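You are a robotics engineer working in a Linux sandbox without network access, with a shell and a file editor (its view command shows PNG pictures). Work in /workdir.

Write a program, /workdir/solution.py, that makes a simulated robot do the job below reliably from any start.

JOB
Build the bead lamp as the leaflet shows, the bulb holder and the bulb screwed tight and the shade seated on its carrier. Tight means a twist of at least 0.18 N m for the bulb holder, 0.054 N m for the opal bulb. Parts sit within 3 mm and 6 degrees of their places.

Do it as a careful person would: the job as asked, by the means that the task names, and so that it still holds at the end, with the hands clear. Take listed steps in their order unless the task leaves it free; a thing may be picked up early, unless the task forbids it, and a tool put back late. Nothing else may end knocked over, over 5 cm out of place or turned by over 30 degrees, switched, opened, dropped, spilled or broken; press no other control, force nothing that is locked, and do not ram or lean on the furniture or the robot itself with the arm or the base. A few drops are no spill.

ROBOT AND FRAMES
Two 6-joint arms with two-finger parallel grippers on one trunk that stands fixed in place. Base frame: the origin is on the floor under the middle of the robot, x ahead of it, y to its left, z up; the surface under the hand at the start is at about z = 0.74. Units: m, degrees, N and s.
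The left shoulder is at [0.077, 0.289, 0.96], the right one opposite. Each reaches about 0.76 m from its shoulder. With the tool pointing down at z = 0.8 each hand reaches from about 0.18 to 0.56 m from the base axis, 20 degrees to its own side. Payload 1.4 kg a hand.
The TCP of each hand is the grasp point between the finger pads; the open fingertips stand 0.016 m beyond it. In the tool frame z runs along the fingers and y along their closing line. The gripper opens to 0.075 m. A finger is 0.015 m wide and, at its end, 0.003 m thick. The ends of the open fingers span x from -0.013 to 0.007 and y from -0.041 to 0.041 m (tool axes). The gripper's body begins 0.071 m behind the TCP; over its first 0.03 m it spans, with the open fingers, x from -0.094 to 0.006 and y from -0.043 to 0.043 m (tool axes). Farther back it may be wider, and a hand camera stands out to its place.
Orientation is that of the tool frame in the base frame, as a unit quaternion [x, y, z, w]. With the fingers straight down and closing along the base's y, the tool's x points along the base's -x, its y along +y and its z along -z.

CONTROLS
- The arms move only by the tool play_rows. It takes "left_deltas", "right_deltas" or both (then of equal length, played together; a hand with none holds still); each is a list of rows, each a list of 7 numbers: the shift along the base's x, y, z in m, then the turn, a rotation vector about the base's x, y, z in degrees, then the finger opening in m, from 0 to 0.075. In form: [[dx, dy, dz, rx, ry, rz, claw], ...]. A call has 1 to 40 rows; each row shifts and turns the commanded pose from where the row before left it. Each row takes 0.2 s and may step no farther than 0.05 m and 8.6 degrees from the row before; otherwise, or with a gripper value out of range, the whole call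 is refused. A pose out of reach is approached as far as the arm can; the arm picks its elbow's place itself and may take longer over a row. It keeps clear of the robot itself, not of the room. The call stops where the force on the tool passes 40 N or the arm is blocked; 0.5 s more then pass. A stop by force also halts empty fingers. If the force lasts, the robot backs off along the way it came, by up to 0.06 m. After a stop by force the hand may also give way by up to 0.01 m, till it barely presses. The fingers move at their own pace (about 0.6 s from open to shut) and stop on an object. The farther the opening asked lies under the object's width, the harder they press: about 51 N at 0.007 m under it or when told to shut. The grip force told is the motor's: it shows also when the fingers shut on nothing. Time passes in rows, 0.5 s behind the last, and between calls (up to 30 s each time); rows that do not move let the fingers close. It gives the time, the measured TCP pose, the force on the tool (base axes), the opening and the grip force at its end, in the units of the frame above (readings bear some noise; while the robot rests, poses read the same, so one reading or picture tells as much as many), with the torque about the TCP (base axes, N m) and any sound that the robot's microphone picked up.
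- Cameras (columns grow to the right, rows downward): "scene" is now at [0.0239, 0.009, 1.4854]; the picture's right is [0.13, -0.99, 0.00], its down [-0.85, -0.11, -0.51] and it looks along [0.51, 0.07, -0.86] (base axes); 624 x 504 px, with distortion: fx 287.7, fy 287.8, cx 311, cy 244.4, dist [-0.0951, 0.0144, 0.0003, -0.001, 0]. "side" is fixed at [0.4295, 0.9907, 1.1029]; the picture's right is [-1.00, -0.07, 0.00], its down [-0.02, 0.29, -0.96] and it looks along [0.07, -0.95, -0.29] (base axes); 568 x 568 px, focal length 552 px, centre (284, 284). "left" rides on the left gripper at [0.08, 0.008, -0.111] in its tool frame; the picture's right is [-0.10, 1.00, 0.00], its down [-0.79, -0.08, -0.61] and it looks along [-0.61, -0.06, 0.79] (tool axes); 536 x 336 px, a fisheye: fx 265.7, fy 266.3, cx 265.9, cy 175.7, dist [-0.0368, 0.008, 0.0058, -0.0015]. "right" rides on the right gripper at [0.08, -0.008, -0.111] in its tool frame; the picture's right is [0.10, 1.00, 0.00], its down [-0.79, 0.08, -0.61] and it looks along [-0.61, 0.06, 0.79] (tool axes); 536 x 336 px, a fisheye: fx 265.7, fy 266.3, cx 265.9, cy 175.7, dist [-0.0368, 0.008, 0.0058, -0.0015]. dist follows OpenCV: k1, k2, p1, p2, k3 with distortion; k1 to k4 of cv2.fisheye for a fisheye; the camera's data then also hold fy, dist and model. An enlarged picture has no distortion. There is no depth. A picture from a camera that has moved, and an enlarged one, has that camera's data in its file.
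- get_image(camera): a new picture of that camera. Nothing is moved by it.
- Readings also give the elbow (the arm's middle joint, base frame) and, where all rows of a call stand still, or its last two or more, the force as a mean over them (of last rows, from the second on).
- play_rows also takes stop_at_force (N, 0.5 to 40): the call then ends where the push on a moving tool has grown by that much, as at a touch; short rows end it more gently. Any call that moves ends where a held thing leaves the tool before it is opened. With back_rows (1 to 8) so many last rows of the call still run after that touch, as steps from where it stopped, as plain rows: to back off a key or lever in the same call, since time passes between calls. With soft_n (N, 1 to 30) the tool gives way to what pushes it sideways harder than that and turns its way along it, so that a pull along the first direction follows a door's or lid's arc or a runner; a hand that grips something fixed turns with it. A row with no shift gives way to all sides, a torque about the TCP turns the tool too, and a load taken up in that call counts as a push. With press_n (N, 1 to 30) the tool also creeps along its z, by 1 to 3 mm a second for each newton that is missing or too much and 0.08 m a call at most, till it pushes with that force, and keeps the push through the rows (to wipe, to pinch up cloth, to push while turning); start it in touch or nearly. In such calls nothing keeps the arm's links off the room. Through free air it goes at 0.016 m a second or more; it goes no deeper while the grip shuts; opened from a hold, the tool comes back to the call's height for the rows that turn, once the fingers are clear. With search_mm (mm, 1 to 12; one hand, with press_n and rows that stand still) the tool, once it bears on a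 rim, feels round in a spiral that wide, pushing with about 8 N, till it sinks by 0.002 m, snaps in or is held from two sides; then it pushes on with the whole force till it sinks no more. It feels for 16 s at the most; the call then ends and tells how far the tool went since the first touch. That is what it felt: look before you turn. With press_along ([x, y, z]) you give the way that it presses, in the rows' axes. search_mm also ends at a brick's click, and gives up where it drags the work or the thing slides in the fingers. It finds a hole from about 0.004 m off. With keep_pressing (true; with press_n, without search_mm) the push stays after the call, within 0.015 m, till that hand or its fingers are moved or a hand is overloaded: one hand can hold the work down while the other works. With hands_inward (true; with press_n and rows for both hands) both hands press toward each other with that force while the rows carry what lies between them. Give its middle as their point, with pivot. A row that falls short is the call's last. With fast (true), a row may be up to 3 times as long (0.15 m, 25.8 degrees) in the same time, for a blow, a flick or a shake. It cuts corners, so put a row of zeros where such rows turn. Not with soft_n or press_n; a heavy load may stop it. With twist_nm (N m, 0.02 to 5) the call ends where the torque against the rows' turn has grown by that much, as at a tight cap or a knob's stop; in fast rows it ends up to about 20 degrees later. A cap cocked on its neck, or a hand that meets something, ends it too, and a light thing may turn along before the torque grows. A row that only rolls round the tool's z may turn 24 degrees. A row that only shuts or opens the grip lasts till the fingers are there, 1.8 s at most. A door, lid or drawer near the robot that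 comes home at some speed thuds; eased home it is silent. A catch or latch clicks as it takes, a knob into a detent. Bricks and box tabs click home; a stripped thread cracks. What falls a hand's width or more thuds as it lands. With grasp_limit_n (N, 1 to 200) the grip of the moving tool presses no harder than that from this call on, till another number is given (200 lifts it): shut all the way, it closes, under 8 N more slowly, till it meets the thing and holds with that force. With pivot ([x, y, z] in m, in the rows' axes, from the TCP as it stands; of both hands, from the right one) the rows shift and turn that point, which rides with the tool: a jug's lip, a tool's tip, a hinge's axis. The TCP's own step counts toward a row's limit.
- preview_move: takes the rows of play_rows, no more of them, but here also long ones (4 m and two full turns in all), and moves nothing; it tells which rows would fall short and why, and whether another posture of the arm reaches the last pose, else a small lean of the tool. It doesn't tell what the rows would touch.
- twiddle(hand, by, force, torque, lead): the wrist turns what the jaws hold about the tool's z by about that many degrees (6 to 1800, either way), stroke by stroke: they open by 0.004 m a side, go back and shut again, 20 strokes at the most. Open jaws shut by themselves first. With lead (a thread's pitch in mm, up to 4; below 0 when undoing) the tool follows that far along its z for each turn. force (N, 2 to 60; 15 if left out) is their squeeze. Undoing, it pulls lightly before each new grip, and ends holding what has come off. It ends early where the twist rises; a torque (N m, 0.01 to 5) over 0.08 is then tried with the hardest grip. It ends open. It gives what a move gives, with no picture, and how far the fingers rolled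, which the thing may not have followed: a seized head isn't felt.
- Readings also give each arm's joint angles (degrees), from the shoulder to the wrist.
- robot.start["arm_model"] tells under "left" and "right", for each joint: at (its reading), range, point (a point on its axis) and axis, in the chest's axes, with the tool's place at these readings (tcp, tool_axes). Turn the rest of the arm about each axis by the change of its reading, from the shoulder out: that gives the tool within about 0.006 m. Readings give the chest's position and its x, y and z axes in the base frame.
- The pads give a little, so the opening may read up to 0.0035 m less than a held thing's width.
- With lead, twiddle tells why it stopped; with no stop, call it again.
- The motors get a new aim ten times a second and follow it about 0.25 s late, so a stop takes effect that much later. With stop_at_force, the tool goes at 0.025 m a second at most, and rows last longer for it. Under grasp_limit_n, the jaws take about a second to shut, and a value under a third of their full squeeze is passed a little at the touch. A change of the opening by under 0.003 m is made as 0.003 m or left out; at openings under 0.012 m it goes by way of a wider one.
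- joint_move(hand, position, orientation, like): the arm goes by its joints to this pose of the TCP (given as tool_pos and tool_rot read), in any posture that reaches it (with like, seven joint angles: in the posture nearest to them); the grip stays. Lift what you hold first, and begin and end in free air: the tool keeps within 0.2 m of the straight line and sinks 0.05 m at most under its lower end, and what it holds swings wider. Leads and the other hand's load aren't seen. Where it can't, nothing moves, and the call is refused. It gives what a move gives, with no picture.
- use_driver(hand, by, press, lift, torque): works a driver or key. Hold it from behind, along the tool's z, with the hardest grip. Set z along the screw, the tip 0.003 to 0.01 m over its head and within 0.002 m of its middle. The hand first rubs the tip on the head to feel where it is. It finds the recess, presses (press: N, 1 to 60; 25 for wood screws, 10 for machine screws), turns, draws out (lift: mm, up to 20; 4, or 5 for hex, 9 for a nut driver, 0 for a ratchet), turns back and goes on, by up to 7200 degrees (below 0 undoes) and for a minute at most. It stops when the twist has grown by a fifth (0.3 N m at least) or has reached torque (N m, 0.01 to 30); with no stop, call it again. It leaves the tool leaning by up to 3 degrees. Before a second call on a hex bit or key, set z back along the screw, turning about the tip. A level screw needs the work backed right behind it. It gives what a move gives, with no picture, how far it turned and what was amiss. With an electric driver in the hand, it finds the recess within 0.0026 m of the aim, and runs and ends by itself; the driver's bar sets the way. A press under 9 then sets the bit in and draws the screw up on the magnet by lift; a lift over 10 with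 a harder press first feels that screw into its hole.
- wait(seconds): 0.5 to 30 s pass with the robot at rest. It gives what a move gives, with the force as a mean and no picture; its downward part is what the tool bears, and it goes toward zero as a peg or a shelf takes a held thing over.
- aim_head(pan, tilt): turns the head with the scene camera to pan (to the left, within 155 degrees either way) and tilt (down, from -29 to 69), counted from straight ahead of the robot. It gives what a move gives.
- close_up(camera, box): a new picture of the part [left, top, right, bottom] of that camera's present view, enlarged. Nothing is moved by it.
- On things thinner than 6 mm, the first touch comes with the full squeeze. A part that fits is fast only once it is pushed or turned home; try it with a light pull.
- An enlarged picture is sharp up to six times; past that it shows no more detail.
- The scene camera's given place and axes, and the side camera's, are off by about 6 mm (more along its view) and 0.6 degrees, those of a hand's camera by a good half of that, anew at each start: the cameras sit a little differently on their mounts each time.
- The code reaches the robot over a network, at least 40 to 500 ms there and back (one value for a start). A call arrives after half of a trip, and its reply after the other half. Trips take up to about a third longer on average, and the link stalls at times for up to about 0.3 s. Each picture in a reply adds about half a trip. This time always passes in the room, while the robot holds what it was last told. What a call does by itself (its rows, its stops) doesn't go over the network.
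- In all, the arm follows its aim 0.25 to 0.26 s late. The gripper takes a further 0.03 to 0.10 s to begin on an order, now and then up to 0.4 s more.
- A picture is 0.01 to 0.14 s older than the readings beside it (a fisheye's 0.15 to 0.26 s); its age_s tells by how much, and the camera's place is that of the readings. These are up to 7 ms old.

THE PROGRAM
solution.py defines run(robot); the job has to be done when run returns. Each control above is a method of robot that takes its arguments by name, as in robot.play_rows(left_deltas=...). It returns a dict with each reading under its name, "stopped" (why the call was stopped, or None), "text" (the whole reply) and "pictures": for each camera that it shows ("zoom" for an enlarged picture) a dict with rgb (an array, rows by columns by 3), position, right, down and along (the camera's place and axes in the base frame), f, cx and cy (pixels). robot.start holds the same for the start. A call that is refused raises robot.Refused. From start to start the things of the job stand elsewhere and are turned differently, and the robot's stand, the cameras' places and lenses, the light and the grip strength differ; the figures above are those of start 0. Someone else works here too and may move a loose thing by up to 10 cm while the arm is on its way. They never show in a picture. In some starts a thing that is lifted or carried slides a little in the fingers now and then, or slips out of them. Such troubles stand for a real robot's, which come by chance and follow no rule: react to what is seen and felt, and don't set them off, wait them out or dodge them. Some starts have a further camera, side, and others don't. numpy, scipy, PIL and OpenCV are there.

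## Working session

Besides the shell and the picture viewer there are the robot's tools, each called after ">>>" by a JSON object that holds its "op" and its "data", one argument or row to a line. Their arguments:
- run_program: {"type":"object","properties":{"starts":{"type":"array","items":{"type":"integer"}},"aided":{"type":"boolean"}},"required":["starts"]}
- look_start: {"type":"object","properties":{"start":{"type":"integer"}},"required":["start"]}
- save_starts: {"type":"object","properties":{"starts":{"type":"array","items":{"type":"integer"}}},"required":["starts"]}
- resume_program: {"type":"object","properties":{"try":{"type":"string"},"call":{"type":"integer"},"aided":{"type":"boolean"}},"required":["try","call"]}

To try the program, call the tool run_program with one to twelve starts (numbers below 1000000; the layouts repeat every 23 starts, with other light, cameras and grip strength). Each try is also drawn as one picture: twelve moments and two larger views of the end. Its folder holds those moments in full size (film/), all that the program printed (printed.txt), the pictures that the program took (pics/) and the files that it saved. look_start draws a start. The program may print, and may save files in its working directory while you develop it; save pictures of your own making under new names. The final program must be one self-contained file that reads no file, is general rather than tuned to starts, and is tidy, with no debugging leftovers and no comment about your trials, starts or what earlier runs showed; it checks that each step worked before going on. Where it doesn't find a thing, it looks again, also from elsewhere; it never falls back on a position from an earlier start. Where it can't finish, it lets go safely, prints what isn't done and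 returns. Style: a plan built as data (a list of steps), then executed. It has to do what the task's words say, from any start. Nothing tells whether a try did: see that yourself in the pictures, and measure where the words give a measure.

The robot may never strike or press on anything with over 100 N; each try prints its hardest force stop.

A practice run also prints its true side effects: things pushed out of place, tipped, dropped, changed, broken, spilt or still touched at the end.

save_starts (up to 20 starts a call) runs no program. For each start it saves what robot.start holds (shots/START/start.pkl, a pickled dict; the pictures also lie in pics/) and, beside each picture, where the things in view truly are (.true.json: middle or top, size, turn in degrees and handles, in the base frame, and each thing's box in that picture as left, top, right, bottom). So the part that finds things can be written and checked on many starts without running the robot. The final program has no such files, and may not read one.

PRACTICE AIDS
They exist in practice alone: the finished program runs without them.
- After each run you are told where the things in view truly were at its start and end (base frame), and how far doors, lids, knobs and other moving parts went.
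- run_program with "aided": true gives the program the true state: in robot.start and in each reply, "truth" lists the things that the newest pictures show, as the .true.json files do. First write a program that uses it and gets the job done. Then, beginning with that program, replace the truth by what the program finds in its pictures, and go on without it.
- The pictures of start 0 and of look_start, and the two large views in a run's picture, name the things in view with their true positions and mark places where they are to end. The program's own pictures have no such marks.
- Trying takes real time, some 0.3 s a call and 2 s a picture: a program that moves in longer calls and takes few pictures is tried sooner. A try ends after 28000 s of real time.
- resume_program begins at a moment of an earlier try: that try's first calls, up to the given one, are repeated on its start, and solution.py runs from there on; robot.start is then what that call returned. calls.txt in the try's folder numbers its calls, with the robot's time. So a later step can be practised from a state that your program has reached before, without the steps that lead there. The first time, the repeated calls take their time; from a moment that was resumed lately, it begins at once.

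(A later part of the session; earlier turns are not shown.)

```bash
cd /workdir; cat src/e_arm.py src/i_grasp.py
```

```text
from d_fit import *

UPPER_ARM, FOREARM, WRIST = np.array([0, 0, 0.264]), np.array([0.245, 0, 0.06]), np.array([0.074, 0, 0])
TOOL = np.array([0.044, 0, 0.1663])
TOOL_AXES = np.array([[0, 0, 1], [0, 1, 0], [-1, 0, 0.0]])
LOWEST, HIGHEST = np.radians([[-110, -60, -66, -85, -76, -114], [110, 112, 76, 85, 76, 114]])
FRICTION = np.radians([0.22, 0.58, 0.38, 0.33, 0.42, 0.42])
STIFFNESS = np.array([80, 80, 80, 9, 10, 10.0])
OPEN = 0.075


def chain(q):
    """Tool poses for joint angles q, with a point on and the direction of each joint's axis.

    All is counted from the point of the first axis that lies level with the shoulder."""
    R1 = about(UP, q[..., 0])
    R2, R3, R4 = (R1 @ about(Y, q[..., 1:k].sum(-1)) for k in (2, 3, 4))
    R5 = R4 @ about(UP, q[..., 4])
    R = R5 @ about(X, q[..., 5]) @ TOOL_AXES
    shoulder = 0.02 * R1[..., 0]
    elbow = shoulder + R2 @ UPPER_ARM
    cuff = elbow + R3 @ FOREARM
    wrist = cuff + R4 @ WRIST
    points = np.stack([0 * wrist, shoulder, elbow, cuff, wrist, wrist], -2)
    axes = np.stack([R1[..., 2], R1[..., 1], R1[..., 1], R1[..., 1], R4[..., 2], R5[..., 0]], -2)
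    return pose(R, wrist + R @ TOOL), points, axes


def joints(T):
    """The joint angles of tool poses; those out of reach come with a straight elbow."""
    wrist = T[..., :3, 3] - T[..., :3, :3] @ TOOL
    q1 = np.arctan2(wrist[..., 1], wrist[..., 0])
    Q = about(UP, -q1) @ T[..., :3, :3] @ TOOL_AXES.T
    pitch = np.arctan2(-Q[..., 2, 0], Q[..., 0, 0])
    out = np.hypot(wrist[..., 0], wrist[..., 1]) - 0.02 - WRIST[0] * np.cos(pitch)
    up = wrist[..., 2] + WRIST[0] * np.sin(pitch)
    a, b = UPPER_ARM[2], np.linalg.norm(FOREARM)
    bend = np.arccos(np.clip((out * out + up * up - a * a - b * b) / (2 * a * b), -1, 1))
    q2 = np.arctan2(out, up) - np.arctan2(b * np.sin(bend), a + b * np.cos(bend))
    q3 = bend - math.atan2(FOREARM[0], FOREARM[2])
    return np.stack([q1, q2, q3, pitch - q2 - q3, np.arcsin(np.clip(Q[..., 1, 0], -1, 1)),
                     np.arctan2(-Q[..., 1, 2], Q[..., 1, 1])], -1)


def levers(q):
    """The lever (m) of the hand's weight about each joint."""
    T, points, axes = chain(q)
    middle = T[..., :3, 3] + T[..., :3, :3] @ [-0.03, 0, -0.085]
    return (np.cross(middle[..., None, :] - points, -UP) * axes).sum(-1)


class Calibration:
    """A Kalman filter for how an arm truly stands against what its motors read.

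    Its rows: the base's and the tool's misplacement, and for each joint an offset,
    a sag under weight, a backlash, and a rest that holds only near the last look."""

    SPREAD = np.array([[0.009, 0.009, 0.007, 0.015, 0.02, 0.015],
                       [0.0015, 0.0015, 0.0015, 0.007, 0.007, 0.007],
                       np.radians([1.5, 1.5, 1.5, 1.8, 1.8, 3.0]),
                       np.radians([0.0, 2.0, 2.0, 3.0, 3.0, 3.0]),
                       np.radians([0.1, 0.05, 0.05, 0.06, 0.08, 0.1]),
                       np.radians([0.1, 0.1, 0.12, 0.18, 0.18, 0.2])])

    def __init__(self, origin):
        self.origin, self.strain = origin, 1.0
        self.x = np.zeros((6, 6))
        self.x[4, 0] = -math.radians(0.2)
        self.P = np.diag(self.SPREAD.ravel() ** 2)

    @property
    def base(self):
        return self.origin @ pose(rot(self.x[0, 3:]), self.x[0, :3])

    @property
    def tool(self):
        return pose(rot(self.x[1, 3:]), self.x[1, :3])

    def errors(self, q, sense):
        """How far the links stand from the motors, which last turned in this sense."""
        return self.x[2] + self.x[3] * levers(q) + self.x[4] * sense + self.x[5]

    def angles(self, motors, sense):
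        return motors + self.errors(motors + self.errors(motors, sense), sense)

    def forward(self, q):
        return self.base @ chain(q)[0] @ self.tool

    def inverse(self, T):
        return joints(inv(self.base) @ T @ inv(self.tool))

    def rates(self, q, sense):
        """How the tool shifts and turns with each of the filter's values."""
        T, points, axes = chain(q)
        turns = np.r_[np.cross(axes, T[:3, 3] - points).T, axes.T]
        base = np.eye(6)
        base[:3, 3:] = np.cross(np.eye(3), T[:3, 3]).T
        H = np.hstack([base, np.kron(np.eye(2), T[:3, :3]), turns, turns * levers(q), turns * sense, turns])
        return np.kron(np.eye(2), self.base[:3, :3]) @ H

    def age(self, travel):
        """Let the local rest fade as the joints travel so many radians."""
        keep = np.ones((6, 6))
        keep[5] = math.exp(-travel / 0.5 - 0.03)
        self.x *= keep
        keep = keep.ravel()
        self.P = self.P * np.outer(keep, keep) + np.diag((1 - keep ** 2) * (self.strain * self.SPREAD.ravel()) ** 2)

    def burden(self, heavy):
        """Put the bending under a heavy load down to the local rest, or forget it again."""
        self.strain = 5.0 if heavy else 1.0
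        self.age(np.inf)

    def doubt(self, motors, sense):
        H = self.rates(self.angles(motors, sense), sense)
        return H @ self.P @ H.T

    def learn(self, motors, sense, T, cov):
        """Take in that the tool was seen at T, with this remaining covariance."""
        H = self.rates(self.angles(motors, sense), sense)
        S = H @ self.P @ H.T
        K = self.P @ H.T @ np.linalg.inv(S)
        for _ in range(3):
            self.x += (K @ gap(self.forward(self.angles(motors, sense)), T)).reshape(6, 6)
        self.P = self.P - K @ (S - cov) @ K.T


def finger_pieces(opening):
    """The gripper in tool axes: sections (z, x from, x to, thickness) in mm."""
    sections = [(16.9, -5.8, 3.1, 0.1), (13, -12.2, 6.7, 0.2), (-28, -39.3, 8.4, 10),
                (-46, -60, 8.4, 17.7), (-54, -94, 8.4, 21), (-71, -94, 8.4, 26)]
    pieces = [prism([(-94, -71), (8, -71), (8, -101), (-94, -101)], -45, 45, None),
              prism([(-80, -101), (-8, -101), (-8, -220), (-80, -220)], -38, 38, None)]
    for side in (1, -1):
        for part, colour in ((sections[:3], "robot"), (sections[2:4], "robot"), (sections[3:], None)):
            points = [[x, side * (500 * opening + 0.9 + y), z] for z, low, high, thick in part
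                      for x, y in ((low, 0), (high, 0), (high, thick), (low, 2.5))]
            pieces.append(Piece(np.array(points) / 1000, colour))
    return pieces


class Arm:
    """One arm: where it truly is, what it holds, and its moves."""

    def __init__(self, robot, side):
        start = robot.start
        self.robot, self.side = robot, side
        chest = pose(Rotation.from_matrix(np.array(start["chest axes"]).T).as_matrix(), start["chest position"])
        points = start["arm_model"][side]["point"]
        self.origin = chest @ pose(p=[points[0][0], points[0][1], points[1][2]])
        self.model = Calibration(self.origin)
        self.read(start)
        self.command, self.sense, self.bias = self.motors.copy(), np.zeros(6), np.zeros(6)
        self.claw, self.push = OPEN, np.zeros(6)
        self.mount = inv(self.reading) @ View(start["pictures"][side]).T
        self.held, self.grip, self.width = None, None, 0.0
        self.tone, self.balked = None, False

    def read(self, reply):
        self.reading = pose(Rotation.from_quat(reply[self.side + "_tool_rot"]).as_matrix(),
                            reply[self.side + "_tool_pos"])
        self.motors = joints(inv(self.origin) @ self.reading)
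        self.opening, self.twist = reply[self.side + "_opening"], reply[self.side + "_moment"][2]

    @property
    def q(self):
        return self.model.angles(self.motors, self.sense)

    @property
    def T(self):
        return self.model.forward(self.q)

    def solve(self, T):
        """Joint angles for tool poses, and the room (radians) that they leave to the joints' ends."""
        q = self.model.inverse(T)
        motors = q - self.model.x[2]
        return q, np.minimum(motors - LOWEST, HIGHEST - motors).min(-1)

    def nearest(self, T):
        """Joint angles within the joints' ranges that take the TCP to these poses, the tool leaning if it must."""
        low, high = LOWEST + self.model.x[2] + 0.02, HIGHEST + self.model.x[2] - 0.02
        q, goal = np.clip(self.model.inverse(T), low, high), inv(self.model.base) @ T @ inv(self.model.tool)
        for _ in range(4):
            now, points, axes = chain(q)
            J = np.concatenate([np.cross(axes, now[..., None, :3, 3] - points), 0.03 * axes], -1)
            J *= ((q > low) & (q < high))[..., None]
            turn = rotvec(goal[..., :3, :3] @ np.swapaxes(now[..., :3, :3], -1, -2))
            miss = np.concatenate([goal[..., :3, 3] - now[..., :3, 3], 0.03 * turn], -1)
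            step = np.linalg.solve(J @ np.swapaxes(J, -1, -2) + 1e-4 * np.eye(6), J @ miss[..., None])
            q = np.clip(q + step[..., 0], low, high)
        return q

    @property
    def hand(self):
        return Thing("hand", finger_pieces(self.opening), self.T)

    @property
    def links(self):
        points = apply(self.model.base, chain(self.q)[1][:5])
        cube = 0.05 * np.array(list(itertools.product((-1, 1), repeat=3)))
        return Thing("links", [Piece(np.vstack([a + cube, b + cube]), None) for a, b in zip(points, points[1:])])

    def carry(self):
        if self.held is not None:
            self.held.T = self.T @ self.grip

    def square_grip(self):
        """Set the held part midway between the pads and, unless they hold a globe, square to their closing line."""
        if self.held is not None:
            globe, axis = self.held.name == "bulb", self.grip[:3, 2]
            point = apply(self.grip, (GLOBE if globe else -self.grip[:3, 3] @ axis) * UP)
            R = np.eye(3) if globe else turn_onto(axis, unit(axis * [1, 0, 1]))
            self.grip = shifted(turned(self.grip, R, point), -point[1] * Y)
            self.carry()

    def play(self, commands, rest=0, **options):
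        """Send the motors through these angles, then stand for rest rows. Gives why it stopped."""
        commands = np.vstack([self.command] + list(commands))
        commands = np.vstack([commands] + [commands[-1]] * rest)
        T, rows = self.origin @ chain(commands)[0], []
        for A, B in zip(T, T[1:]):
            step = gap(A, B) * [1, 1, 1, 180 / np.pi, 180 / np.pi, 180 / np.pi]
            parts = int(max(np.linalg.norm(step[:3]) / 0.049, np.linalg.norm(step[3:]) / 8.5)) + 1
            rows += [np.r_[step / parts, self.claw].round(6)] * parts
        before, stopped = self.motors, None
        for part in np.array_split(rows, math.ceil(len(rows) / 40)):
            reply = self.robot.play_rows(**{self.side + "_deltas": part.tolist()}, **options)
            self.read(reply)
            stopped = reply["stopped"]
            self.balked |= "the other arm" in reply["text"]
            if stopped:
                break
        self.command = self.motors if stopped else commands[-1]
        self.model.age(np.abs(self.motors - before).max())
        self.carry()
        if self.held is not None and (self.opening < self.width - 0.008 or "left the tool" in (stopped or "")):
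            thing, self.held = self.held, None
            raise Trouble("the %s slipped out of the fingers" % thing.name)
        return stopped

    def jacobian(self, q, point=None):
        """How a point of the tool (the TCP if none) shifts and the tool turns with each joint."""
        T, points, axes = chain(q)
        point = T[:3, 3] if point is None else apply(inv(self.model.base), point)
        return np.kron(np.eye(2), self.model.base[:3, :3]) @ np.r_[np.cross(axes, point - points).T, axes.T]

    def follow(self, path, pace=1.0, push=None, free=True, rest=1, **options):
        """Move along a path of true joint angles, leading the motors by their friction and backlash.

        push is the force and torque that the tool comes to exert on the way. In free
        air the motors' lag at the end is noted, to be allowed for in the next move."""
        path = np.vstack([self.q, path])
        T = chain(path)[0]
        rows = np.max([np.linalg.norm(np.diff(T[:, :3, 3], axis=0), axis=1) / 0.036,
                       np.linalg.norm(rotvec(T[1:, :3, :3] @ np.swapaxes(T[:-1, :3, :3], 1, 2)), axis=1) / 0.1,
                       np.abs(np.diff(path, axis=0)).max(1) / 0.11], 0) / pace
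        rows = np.r_[0, np.cumsum(rows + 1e-9)]
        old, new = self.push, self.push if push is None else np.r_[push, np.zeros(6 - len(push))]
        count = int(max(rows[-1], np.linalg.norm(new - old) / 1.5))
        steps = np.ones(count + 1) if count < 2 else np.r_[0.5, np.ones(count), 0.5]
        times = np.cumsum(steps) / steps.sum()
        lag = self.command - self.motors - self.bias - old @ self.jacobian(path[0]) / STIFFNESS
        resting = (np.abs(lag) < 1.6 * FRICTION) & (old == new).all()
        aim, commands = path[0], []
        for time in times:
            q = np.array([np.interp(time * rows[-1], rows, path[:, j]) for j in range(6)])
            moves = (q - aim) * self.sense > np.where(resting, 0.0005, 0)
            moves |= np.abs(q - aim) > 0.0022
            resting &= ~moves
            self.sense, aim = np.where(moves, np.sign(q - aim), self.sense), np.where(moves, q, aim)
            lead = FRICTION * self.sense + (old + time * (new - old)) @ self.jacobian(q) / STIFFNESS
            commands.append(np.where(resting, self.command, aim - self.model.errors(aim, self.sense) + self.bias + lead))
        self.push = new
        stopped = self.play(commands, rest, **options)
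        if free and not stopped:
            error = self.command - self.motors - lead - self.bias
            bias = self.bias + np.where(resting, 0, error - np.clip(error / 2, -0.0025, 0.0025))
            self.bias = np.clip(bias, -0.02, 0.02)
            if np.abs(path[-1] - path[0]).max() > 0.3:
                self.command = self.command - (bias - self.bias)
        return stopped

    def move(self, T, pace=0.5, **options):
        """Move the tool straight to a pose."""
        q, spare = self.solve(line(self.T, T, 12)[1:])
        if spare.min() < -0.045:
            raise Trouble("a place is out of the %s arm's reach" % self.side)
        return self.follow(q, pace, **options)

    def back_off(self, by):
        self.follow(self.nearest(line(self.T, backed(self.T, by), 6)[1:]), 0.5, np.zeros(3), rest=2)

    def settle(self, T, within=0.0007, point=None):
        """Bring a point of the tool over its place at pose T. Each joint that moves adds
        an error of its own, so as few as will do are moved."""
        weights = np.array([1, 1, 0.3, 0.04, 0.04, 0.015])
        point = pose(p=np.zeros(3) if point is None else apply(inv(self.T), point))
        for _ in range(5):
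            q, now = self.q, self.T @ point
            miss = weights * gap(now, T @ point)
            if np.linalg.norm(miss) < within:
                break
            if np.linalg.norm(miss) > 0.005:
                self.move(T, 0.4)
                continue
            J = weights[:, None] * self.jacobian(q, now[:3, 3])
            best, step = 0.8 * miss @ miss, None
            for used in itertools.product((0, 1), repeat=6):
                noise = (J * used * 0.3 * (FRICTION + 0.003)) ** 2
                dq = np.linalg.solve((J * used).T @ (J * used) + 1e-5 * np.eye(6), (J * used).T @ miss)
                expected = ((miss - J @ dq) ** 2).sum() + noise.sum()
                if expected < best:
                    best, step = expected, dq
            if step is None:
                break
            self.follow([q + step], 0.3)

    def set_claw(self, opening, force=None):
        self.claw = float(np.clip(opening, 0, OPEN))
        return self.play([], 1, **({"grasp_limit_n": force} if force else {}))
from h_scene import *

# Where a part is gripped: height on its axis, how far that lies beyond the TCP, width (m), force (N).
GRIPS = {
    "foot": (0.135, 0.0, 0.0097, 60),
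    "blue": (0.019, 0.001, 0.0576, 40),
    "cream": (0.0165, 0.003, 0.0516, 40),
    "red": (0.0145, 0.005, 0.0456, 40),
    "green": (0.012, 0.0075, 0.0396, 40),
    "carrier": (0.010, 0.010, 0.026, 30),
    "holder": (0.028, 0.008, 0.0262, 30),
    "bulb": (GLOBE, 0.003, 0.0448, 18),
    "shade": (0.126, 0.003, 0.0534, 20),
}
LEANS = np.radians(np.arange(-135, 136, 3))
SPINS = pose(about(UP, np.radians(np.arange(0, 360, 15))))
BACK, DROP = 0.07, 0.008
STRETCHED = math.radians(-56)


def gape(name):
    """How wide the fingers open for a part."""
    return min(OPEN, GRIPS[name][2] + 0.028)


def leaning(leans):
    """Tool poses at the origin that lean by these degrees from straight down, at all headings."""
    return (SPINS[:, None] @ pose(about(Y, np.radians(leans)) @ np.diag([-1.0, 1, -1]))).reshape(-1, 4, 4)


def clear_of(pieces, poses, opening):
    """Which of the tool poses, and the way into them, leave the hand clear of the pieces."""
    balls = hand_balls(opening)
    points = apply(np.array([poses, backed(poses, 0.02)]), balls[:, :3])
    free = Thing("part", pieces).distance(points.reshape(-1, 3)).reshape(points.shape[:-1]) - balls[:, 3]
    return free.min((0, 2)) > 0.001


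@cache
def grasps(name):
    """Tool poses in a part's own axes, at all leans against its axis. The bulb's globe can be taken askew too."""
    height, depth, width, _ = GRIPS[name]
    poses = pose(about(Y, -LEANS) @ np.diag([-1.0, 1, -1]), height * UP) @ pose(p=[0.001, 0, -depth])
    if name == "carrier":
        poses = SPINS[3] @ poses
    if name == "bulb":
        ups = about(Y, np.radians([-71, 71]))[..., 2]
        askew = np.vstack([turned(poses[poses[:, :3, 2] @ up < -0.55][::2], about(up, turn), height * UP)
                           for up in ups for turn in np.radians([-54, -36, -18, 18, 36, 54])])
        poses = np.vstack([poses, askew[clear_of(SHAPES[name][1:], askew, width)]])
    return poses[clear_of(SHAPES[name], poses, gape(name))]


def upright(T):
    return abs(T[2, 2]) > 0.9


def alike(name, T):
    """The poses in which a part looks as at T, and in which it can be gripped along its y."""
    if upright(T):
        poses = T @ (SPINS[::6] if name == "carrier" else SPINS)
    else:
        y = unit(np.cross(UP, T[:3, 2]))
        poses = pose(np.c_[np.cross(y, T[:3, 2]), y, T[:3, 2]], T[:3, 3]) @ SPINS[::12]
    if name in BEADS and not upright(T):
        poses = np.vstack([poses, poses @ pose(about(Y, np.pi), 2 * GRIPS[name][0] * UP)])
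    return poses


def effort(room, arm, stages, opening, things, checked):
    """How awkward it is for an arm to pass through each series of tool poses; infinite if it cannot.

    stages has the series along its first axis; the first few (checked) must be clear of the things."""
    shape = stages.shape[1:-2]
    stages = stages.reshape(len(stages), -1, 4, 4)
    cost = np.full(stages.shape[1], np.inf)
    wrists = apply(stages[0], -TOOL[None])[:, 0] - arm.origin[:3, 3]
    near = np.linalg.norm(stages[0, :, :2, 3] - arm.origin[:2, 3], axis=1)
    able = np.flatnonzero((near > 0.17) & (stages[0, :, 2, 2] < 0.1) & (np.linalg.norm(wrists, axis=1) < 0.61))
    if len(able):
        q, spare = arm.solve(stages[:, able])
        spare = np.minimum(spare, q[..., 2] - STRETCHED).min(0)
        keep = (spare > (0 if arm.held is None else -0.025)) & (np.ptp(q, axis=0).max(1) < 1.0)
        able, q, spare = able[keep], q[:, keep], spare[keep]
    if len(able):
        centres, radii = arm_balls(arm, q[0], opening)
        keep = (centres[..., 2] - radii).min(1) > TABLE
        able, q, spare = able[keep], q[:, keep], spare[keep]
    if len(able):
        free = np.min([room.clearance(arm, q[k], opening, things=things, floor=0.012) for k in range(checked)], 0)
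        wrist = q[0, :, 4:] ** 2 @ [0.3, 0.15]
        cost[able] = np.where(free > 0.001, wrist + 0.14 / (spare + 0.04) + 150 * np.maximum(0.012 - free, 0)
                              + 10 * np.maximum(0.03 - free, 0) + 0.6 * (1 + stages[0, able, 2, 2]), np.inf)
    return cost.reshape(shape)


def around(room, thing):
    return [other for other in room.standing() if other is not thing]


def sunk(T, opening):
    """How far a hand at each of these poses must be raised to clear the table."""
    balls = hand_balls(opening)
    return (TABLE + 0.0005 - T[..., 2, 3] - (T[..., 2, :3] @ balls[:, :3].T - balls[:, 3]).min(-1)).clip(0)


def table_effort(room, arm, thing, poses, grips, drop=0.0):
    """For each grip and each pose of a part on the table: the effort of taking or leaving it there.

    Where the hand would touch the table, the part may be let go up to drop (m) higher."""
    T = poses[None] @ grips[:, None]
    rise = np.minimum(sunk(T, gape(thing.name)), drop) if drop else np.zeros(T.shape[:2])
    T = shifted(T, rise[..., None] * UP)
    stages = np.array([T, backed(T, BACK / 2), backed(T, BACK), shifted(T, 0.03 * UP)])
    return effort(room, arm, stages, gape(thing.name), around(room, thing), 3) + 400 * rise


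def best_leaving(room, arm, poses, more=0.0):
    """Of these poses on the table, the easiest for the held part, tilted a little if need be; and its effort."""
    grip, tilts = inv(arm.grip), np.array([0, -3, 3, -7, 7])
    grips = np.array([turned(grip, about(grip[:3, 1], math.radians(a)), grip[:3, 3]) for a in tilts])
    cost = table_effort(room, arm, arm.held, poses, grips, DROP) + 0.4 * np.abs(tilts)[:, None] + more
    tilt, best = np.unravel_index(cost.argmin(), cost.shape)
    return poses[best] @ grips[tilt] @ arm.grip, cost.min()


def on_lamp(room, height):
    """The poses of a part at a height on the lamp's axis."""
    return pose(p=room.things["foot"].at(height)) @ SPINS


def lamp_effort(room, arm, thing, grips):
    """For each grip and each of a part's poses on the lamp: the effort of putting it there."""
    meet, leave, _ = LEVELS[thing.name]
    T = on_lamp(room, leave)[None] @ grips[:, None]
    over = shifted(T, (meet - leave + 0.02) * UP)
    stages = np.array([T, backed(T, 0.04), over, (T + over) / 2])
    return effort(room, arm, stages, gape(thing.name), around(room, thing), 2)
```

```bash
cd /workdir; cat tools/fake.py exp/full.py tools/mk.sh tools/sm.sh; cat /tmp/m3.py
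```

```text
"""Kinematic dry run of the whole plan on stored layouts."""
import sys,os,time,pickle,traceback;sys.path.insert(0,'/workdir/tools')
os.environ['OMP_NUM_THREADS']='1';os.environ['OPENBLAS_NUM_THREADS']='1'
import glob,re
import numpy as np
src='\n'.join(re.sub(r'^from [a-z]_\w+ import \*\n','',open(f).read(),flags=re.M) for f in sorted(glob.glob('/workdir/src/[a-z]_*.py')))
open('/tmp/fake_src.py','w').write(src);exec(compile(src,'/tmp/fake_src.py','exec'))
FRICTION*=1e-3;STIFFNESS*=1e6
out=[]
class Fake:
    Refused=KeyError
    def __init__(s):
        s.start=pickle.load(open('/workdir/shots/0/start.pkl','rb'));s.t=0;s.calls=0;s.width=0.03;s.open={'left':.075,'right':.075};s.turned=0;s.worst=1
    def play_rows(s,grasp_limit_n=None,**k):
        (key,rows),=k.items();side=key[:-7];arm=[a for a in s.room.arms if a.side==side][0];T=arm.reading.copy()
        for r in rows: T=pose(rot(np.radians(r[3:6]))@T[:3,:3],T[:3,3]+r[:3])
        s.t+=0.2*len(rows)+0.8;s.calls+=1
        s.open[side]=rows[-1][6] or s.width
        m=0.07
        if s.screwing is not None and rows[-1][6]==0 and arm.held is None:
            th=s.screwing;th.T=shifted(th.T,UP*THREADS[th.name][2]*sum(r[5] for r in rows)/360)
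            if th.level<LEVELS[th.name][2]: th.T[2,3]=TABLE+LEVELS[th.name][2];m=0.5
        return {'stopped':None,'text':'',side+'_tool_rot':Rotation.from_matrix(T[:3,:3]).as_quat(),side+'_tool_pos':T[:3,3],side+'_opening':s.open[side],side+'_moment':[0,0,m]}
    screwing=None
def look(room,arms,*a,**k):
    room.square_up();room.robot.t+=0.7*len(arms);room.robot.pics+=len(arms)
    for a in arms: a.carry()
    return {t:1.0 for t in room.things.values()}
def survey(room):
    for a in room.arms:
        if a.held is None: room.park(a)
_take,_stroke,_cw,_lower,_bs=take,stroke,call_watcher,lower,best_stroke
def take(room,arm,thing,P,G):
    room.robot.width=GRIPS[thing.name][2];room.robot.screwing=None
    out.append('%s%s%d'%(thing.name[:3],arm.side[0].upper(),angle((P@G)[:3,2],-UP)));return _take(room,arm,thing,P,G)
def best_stroke(room,thing):
    r=_bs(room,thing);room.robot.screwing=thing;room.robot.width=GRIPS[thing.name][2];out.append('[%s%d/%d]'%(r[0].side[0].upper(),r[2]*STEP,angle(r[1][:3,2],-UP)));return r
def call_watcher(room,arm,*a):
    r=_cw(room,arm,*a);out[-1]+='>%d'%angle(arm.T[:3,2],-UP)+('' if len(r)>1 else '!');return r
def lower(room,arm):
    _lower(room,arm);out[-1]+='_%d'%(1000*(arm.held.level-LEVELS[arm.held.name][2]))
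_rake=rake
def rake(room,t,sh):
    out.append('RAKE');_rake(room,t,sh);room.things[t.name]=t;out.append(str(t.centre[:2].round(2)))
def make(s):
    f=Fake();f.pics=0;room=f.room=Room(f)
    for a in room.arms: a.model.x*=0;a.motors=a.command=PARKED[a.side];a.reading=a.origin@chain(a.motors)[0]
    Ts,room.front,fx=pickle.load(open('/workdir/shots/layout%d.pkl'%s,'rb'))
    room.things={n:Thing(n,SHAPES[n],T) for n,T in Ts.items()};room.fixtures+=[Thing('leaflet',[Piece(p,None)],T) for p,T in fx]
    return room
if __name__=='__main__':
  for s in map(int,sys.argv[1:]):
    t0=time.time();out.clear();room=make(s);f=room.robot
    for words,action,name in PLAN:
        try:
            action(room,within_reach(room,name))
            if name=='foot': out.append(str(room.lamp[0].T[:2,3].round(2)))
        except Trouble as e:
            out.append('TROUBLE(%s: %s)'%(name,e))
            if os.environ.get('TB'): traceback.print_exc()
            break
    else: withdraw(room)
    print(s,' '.join(out),'| %ds %dc %dp cpu%d'%(f.t,f.calls,f.pics,time.time()-t0),flush=True)
def load(run,name):
    d=pickle.load(open('/workdir/runs/%s/%s.pkl'%(run,name),'rb'));f=Fake();f.pics=0
    f.start=pickle.load(open('/workdir/runs/%s/foot.pkl'%run,'rb'))['start'];room=f.room=Room(f)
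    room.things={n:Thing(n,SHAPES[n],T) for n,T in d['things'].items()};room.lamp=[room.things[n] for n in d['lamp']];room.front=d['front'];room.head=d['head']
    room.fixtures+=[Thing('leaflet',[Piece(p,None)],T) for p,T in d['fixtures']]
    for a,s in zip(room.arms,d['arms']):
        a.model.x,a.model.P=s.pop('x'),s.pop('P');h=s.pop('held');a.__dict__.update(s);a.held=room.things[h] if h else None
        a.command=a.motors.copy();a.bias*=0
    return room
TRIES = 4
def run(robot):
    watchdog(2400)
    execute(Room(Spy(robot)),PLAN)
cd /workdir; python3 tools/build.py src/[a-z]_*.py exp/watchdog.py exp/dev.py "$@" && (cd /tmp; PYTHONDONTWRITEBYTECODE=1 python3 -c "import sys;sys.path.insert(0,'/workdir');import solution") && wc -l solution.py; date
# usage: sm.sh run  -> steps and troubles
cd /workdir; for d in runs/$1_*; do echo "$d: $(grep -E '^STEP' $d/log.txt | awk '{printf "%s%s:%s ", substr($2,1,3), ($3=="True"?"":"!"), substr($5,4)}') $(grep -E '^STEP' $d/log.txt | tail -1 | cut -d' ' -f6-) takes $(grep -c '>> take' $d/log.txt) aligns $(grep -c '>> align' $d/log.txt)"; done
import sys
sys.path.insert(0,'/workdir/tools')
from relook import *
from relook import _pic
class R:
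    def __init__(s,d):
        s.d=d;s.start=pickle.load(open('/workdir/shots/0/start.pkl','rb'))
def views():
    for f in sorted(glob.glob('/workdir/shots/*/start.pkl')):
        st=pickle.load(open(f,'rb'))
        yield f.split('/')[-2],st
    for f in sorted(glob.glob('/workdir/runs/0[23]*/foot.pkl')):
        st=pickle.load(open(f,'rb'))['start']
        if st and f.split('/')[-2][:3] in('026','027','028','032'): yield f.split('/')[-2],st
class Rob:
    def __init__(s,st): s.start=st
    def get_image(s,camera): return s.start
def old(eye):
    v=eye.views[0];free=Free([v],v.T[:3,3],spread(0.002,0.2))
    return fit([(v,eye.hand)],[free],search=0.008,reaches=(0.003,0.002,0.001))
def new(eye):
    v=eye.views[0];free=Free([v],v.T[:3,3],spread(0.003,0.2))
    fingers=[Thing('finger',eye.hand.pieces[k:k+3],eye.hand.T) for k in (2,5)]
    return fit([(v,f) for f in fingers],[free],eye.hand and [],search=0.012,reaches=(0.003,0.002,0.001))
if __name__=='__main__':
  for name,st in views():
    room=Room(Rob(st))
    for arm in room.arms:
        res=[]
        for f in (old,new):
            eye=Eye(room,arm);r=f(eye);res.append((r,gap(arm.mount,inv(eye.hand.T)@eye.views[0].T)*MM))
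        d=np.linalg.norm(res[0][1][:3]-res[1][1][:3])
        if d>0.6 or res[0][0][0][0]<0.7 or min(x[0] for x in res[1][0])<0.7:
            print(name,arm.side,'old %.2f'%res[0][0][0][0],res[0][1],'new',['%.2f/%d'%x for x in res[1][0]],res[1][1],'d %.1f'%d)
```

```bash
cd /workdir; cat exp/dev.py | head -120
```

```text
import pickle as _pk, time as _time
NAMES={'weighted lamp foot':'foot','blue lamp bead':'blue','cream lamp bead':'cream','red lamp bead':'red','green lamp bead':'green','brass shade carrier':'carrier','coiled rope shade':'shade','bulb holder':'holder','opal bulb':'bulb','drilled bulb block':'block'}
np.set_printoptions(precision=2,suppress=True,linewidth=170)
_LOG=open('log.txt','w',buffering=1)
def log(*a): print(*a,file=_LOG)
MM=np.array([1e3,1e3,1e3,57.3,57.3,57.3])
def draw_view(v,things):
    im=v.rgb[:,:,::-1].copy()
    for t in things:
        for p in outline(v,t,things)[1]: cv2.circle(im,tuple(int(x) for x in (p*16)),14,(0,255,0),-1,cv2.LINE_AA,4)
    return im
class Spy:
    """logs every call"""
    def __init__(s,robot):
        s._r=robot;s.start=robot.start;s.Refused=robot.Refused;s.n=0;s.truth={};s.last=robot.start;s.note(robot.start)
    def note(s,r):
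        for t in r.get('truth') or []:
            if t['name'] in NAMES: s.truth[NAMES[t['name']]]=t
    def __getattr__(s,name):
        f=getattr(s._r,name)
        def g(**k):
            r=f(**k);s.n+=1;s.note(r)
            if 't' in r: s.last=r
            if name not in('get_image','close_up'):
                side='left' if 'left_deltas' in k or k.get('hand')=='left' else 'right'
                opts={a:b for a,b in k.items() if 'deltas' not in a}
                extra=[l for l in r['text'].split('\n') if l and not l.startswith(('t:','left_','right_','chest','head pan','left joints','right joints'))]
                log('  #%d t=%.1f %s %s%d'%(s.n,r.get('t',0),name[:4],side[0],len(k.get(side+'_deltas',[]))),opts or '',r.get(side+'_tool_pos'),'F',r.get(side+'_force'),'M',r.get(side+'_moment'),r.get(side+'_opening'),r.get(side+'_gripper_force'),r['stopped'] or '',' | '.join(extra)[:400])
            return r
        return g
_look,_match=look,match
_count=[0];_last=[None]
def match(room,eyes,*a,**k):
    r=_match(room,eyes,*a,**k);_last[0]=eyes,r[1];return r
HH=dict(foot=85,blue=19,cream=16.5,red=14.5,green=12,carrier=8,shade=66,holder=21,bulb=35,block=11)
def true_note(room,arm):
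    t=arm.held or (room.lamp[-1] if room.lamp else None);tr=room.robot.truth
    if t is None or not room.lamp or np.linalg.norm(off_axis(room,t))>0.03: return ''
    s='| %s off %s lev %.1f tilt %.1f'%(t.name[:3],(1e3*off_axis(room,t)[:2]).round(1).tolist(),1e3*t.level,angle(t.axis,UP))
    if t.name in tr and 'foot' in tr:
        d=1e3*(np.array(tr[t.name]['centre'])-tr['foot']['centre']);e=1e3*(t.at(HH[t.name]/1e3)-room.lamp[0].at(0.085))
        s+=' ERR %s tilt %s yaw %s/%s ft %s'%((e-d).round(1).tolist(),tr[t.name].get('tilt'),tr[t.name].get('yaw'),tr['foot'].get('yaw'),tr['foot'].get('tilt'))
    return s
def look(room,arms,*a,**k):
    T0=[x.T for x in arms];t0=_time.process_time()
    old={n:t.centre for n,t in room.things.items()};g0=arms[0].grip
    st=_pk.loads(_pk.dumps(state(room)));st.update(doubts={n:t.doubt for n,t in room.things.items()},sides=[x.side for x in arms],args=[x.name if isinstance(x,Thing) else x for x in a])
    r=_look(room,arms,*a,**k);_count[0]+=1
    st['truth']=room.robot.truth;_pk.dump(st,open('look%03d.pkl'%_count[0],'wb'))
    log('look%d'%_count[0],' '.join('%s %s'%(x.side[0],(gap(T,x.T)*MM).round(1).tolist()) for x,T in zip(arms,T0)),' '.join('%s%.0f'%(t.name[:3],100*s) for t,s in r.items()),
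        'grip %s'%(gap(g0,arms[0].grip)*MM).round(1).tolist() if arms[0].held is not None else '',
        {n[:3]:(1e3*(t.centre-old[n])).round(1).tolist() for n,t in room.things.items() if np.linalg.norm(t.centre-old[n])>0.0012 and t not in room.lamp[1:] and t is not arms[0].held} or '','%.1fs'%(_time.process_time()-t0),true_note(room,arms[0]))
    eyes,ev=_last[0];ims=[draw_view(v,ev) for e in eyes for v in e.views];h=max(i.shape[0] for i in ims)
    cv2.imwrite('look%03d.jpg'%_count[0],np.hstack([np.pad(i,((0,h-i.shape[0]),(0,0),(0,0))) for i in ims]))
    return r
_survey=survey;_sc=[0]
def survey(room):
    t0=_time.process_time();v=_survey(room);_sc[0]+=1
    log('SURVEY',_sc[0],'front %.3f'%room.front,{n:t.centre.round(3).tolist()+[round(angle(t.axis,UP))] for n,t in room.things.items()},'%.1fs'%(_time.process_time()-t0))
    cv2.imwrite('survey%d.jpg'%_sc[0],draw_view(v,list(room.things.values())))
    return v
def state(room):
    return dict(n=room.robot.n,things={n:t.T for n,t in room.things.items()},lamp=[t.name for t in room.lamp],tight=[t.name for t in room.lamp if t.tight],front=room.front,head=room.head,fixtures=[(t.pieces[0].points,t.T) for t in room.fixtures[1:]],
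      arms=[dict({k:v for k,v in a.__dict__.items() if k not in('robot','model','held')},x=a.model.x,P=a.model.P,held=a.held and a.held.name) for a in room.arms])
def save(room,name):
    d=dict(state(room),start={k:v for k,v in room.robot.start.items() if k!='truth'} if name in('foot',) else None)
    _pk.dump(d,open(name+'.pkl','wb'));log('SAVED',name,room.robot.n)
def restore(robot,run,name):
    robot=Spy(robot);d=_pk.load(open('/workdir/runs/%s/%s.pkl'%(run,name),'rb'));robot.n=d['n']
    robot.start=d.get('start') or _pk.load(open('/workdir/shots/6/start.pkl','rb'));room=Room(robot)
    room.things={n:Thing(n,SHAPES[n],T) for n,T in d['things'].items()};room.lamp=[room.things[n] for n in d['lamp']];room.front=d['front'];room.head=d.get('head')
    for t in room.things.values(): t.doubt,t.tight=0.001,t.name in d.get('tight',[])
    room.fixtures+=[Thing('leaflet',[Piece(p,None)],T) for p,T in d.get('fixtures',[])]
    for a,s in zip(room.arms,d['arms']):
        a.model.x,a.model.P=s.pop('x'),s.pop('P');h=s.pop('held');a.__dict__.update(s);a.held=room.things[h] if h else None
    return room
def lag(arm): return np.degrees(arm.command-arm.motors-arm.bias)
_follow=Arm.follow
def follow(arm,path,*a,**k):
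    q0=arm.q;r=_follow(arm,path,*a,**k)
    log('     miss',(gap(arm.model.forward(np.array(path)[-1]),arm.T)*MM).round(1).tolist(),'dq',np.degrees(arm.q-q0).round(1).tolist(),'lag',np.degrees(arm.command-arm.motors).round(2).tolist(),'lev',(100*levers(arm.q)[1:4]).round().tolist())
    print(int(arm.side=='left'),int(k.get('free',True) and not r),k.get('rest',1),a[0] if a else k.get('pace',1),int(arm.held is not None),*np.degrees(np.r_[arm.q-q0,arm.command-arm.motors]).round(3),*levers(arm.q).round(3),*arm.sense,*np.degrees(arm.q).round(1),file=_LAG)
    return r
_LAG=open('lag.txt','w',buffering=1)
Arm.follow=follow

import traceback as _tb
def report(e):
    tb=_tb.extract_tb(e.__traceback__)
    msg='TROUBLE t=%.0f %s%s @ %s'%(_room[0].robot.last.get('t',0),'' if isinstance(e,Trouble) else type(e).__name__+' ',str(e)[:150],'>'.join(f.name for f in tb[1:] if not f.name.startswith('_')))
    log(msg);print(msg[:110])
    if not isinstance(e,Trouble): log(''.join(_tb.format_exception(e)))
_room=[None];_perform=perform;_t0=_time.time()
def perform(room,action,name):
    _room[0]=room;save(room,name);t=room.robot.last.get('t',0);r=_perform(room,action,name)
    log('STEP',name,r,'t=%.0f dt=%.0f real=%.0f cpu=%.0f'%(room.robot.last.get('t',0),room.robot.last.get('t',0)-t,_time.time()-_t0,_time.process_time()));return r
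def _traced(f):
    def _g(*a,**k):
        log('>>',f.__name__,*[x.name if isinstance(x,Thing) else x.side if isinstance(x,Arm) else '' for x in a]);return f(*a,**k)
    return _g
for _n in 'take put_down nudge rake enter align lower recover search_lamp search_table free_hand call_watcher seen_on_lamp'.split(): globals()[_n]=_traced(globals()[_n])
_stroke=stroke
def stroke(arm,thing,path,twists):
    n=len(twists);r=_stroke(arm,thing,path,twists);log('STROKE',thing.name,len(path),r,twists[n:]);return r
```

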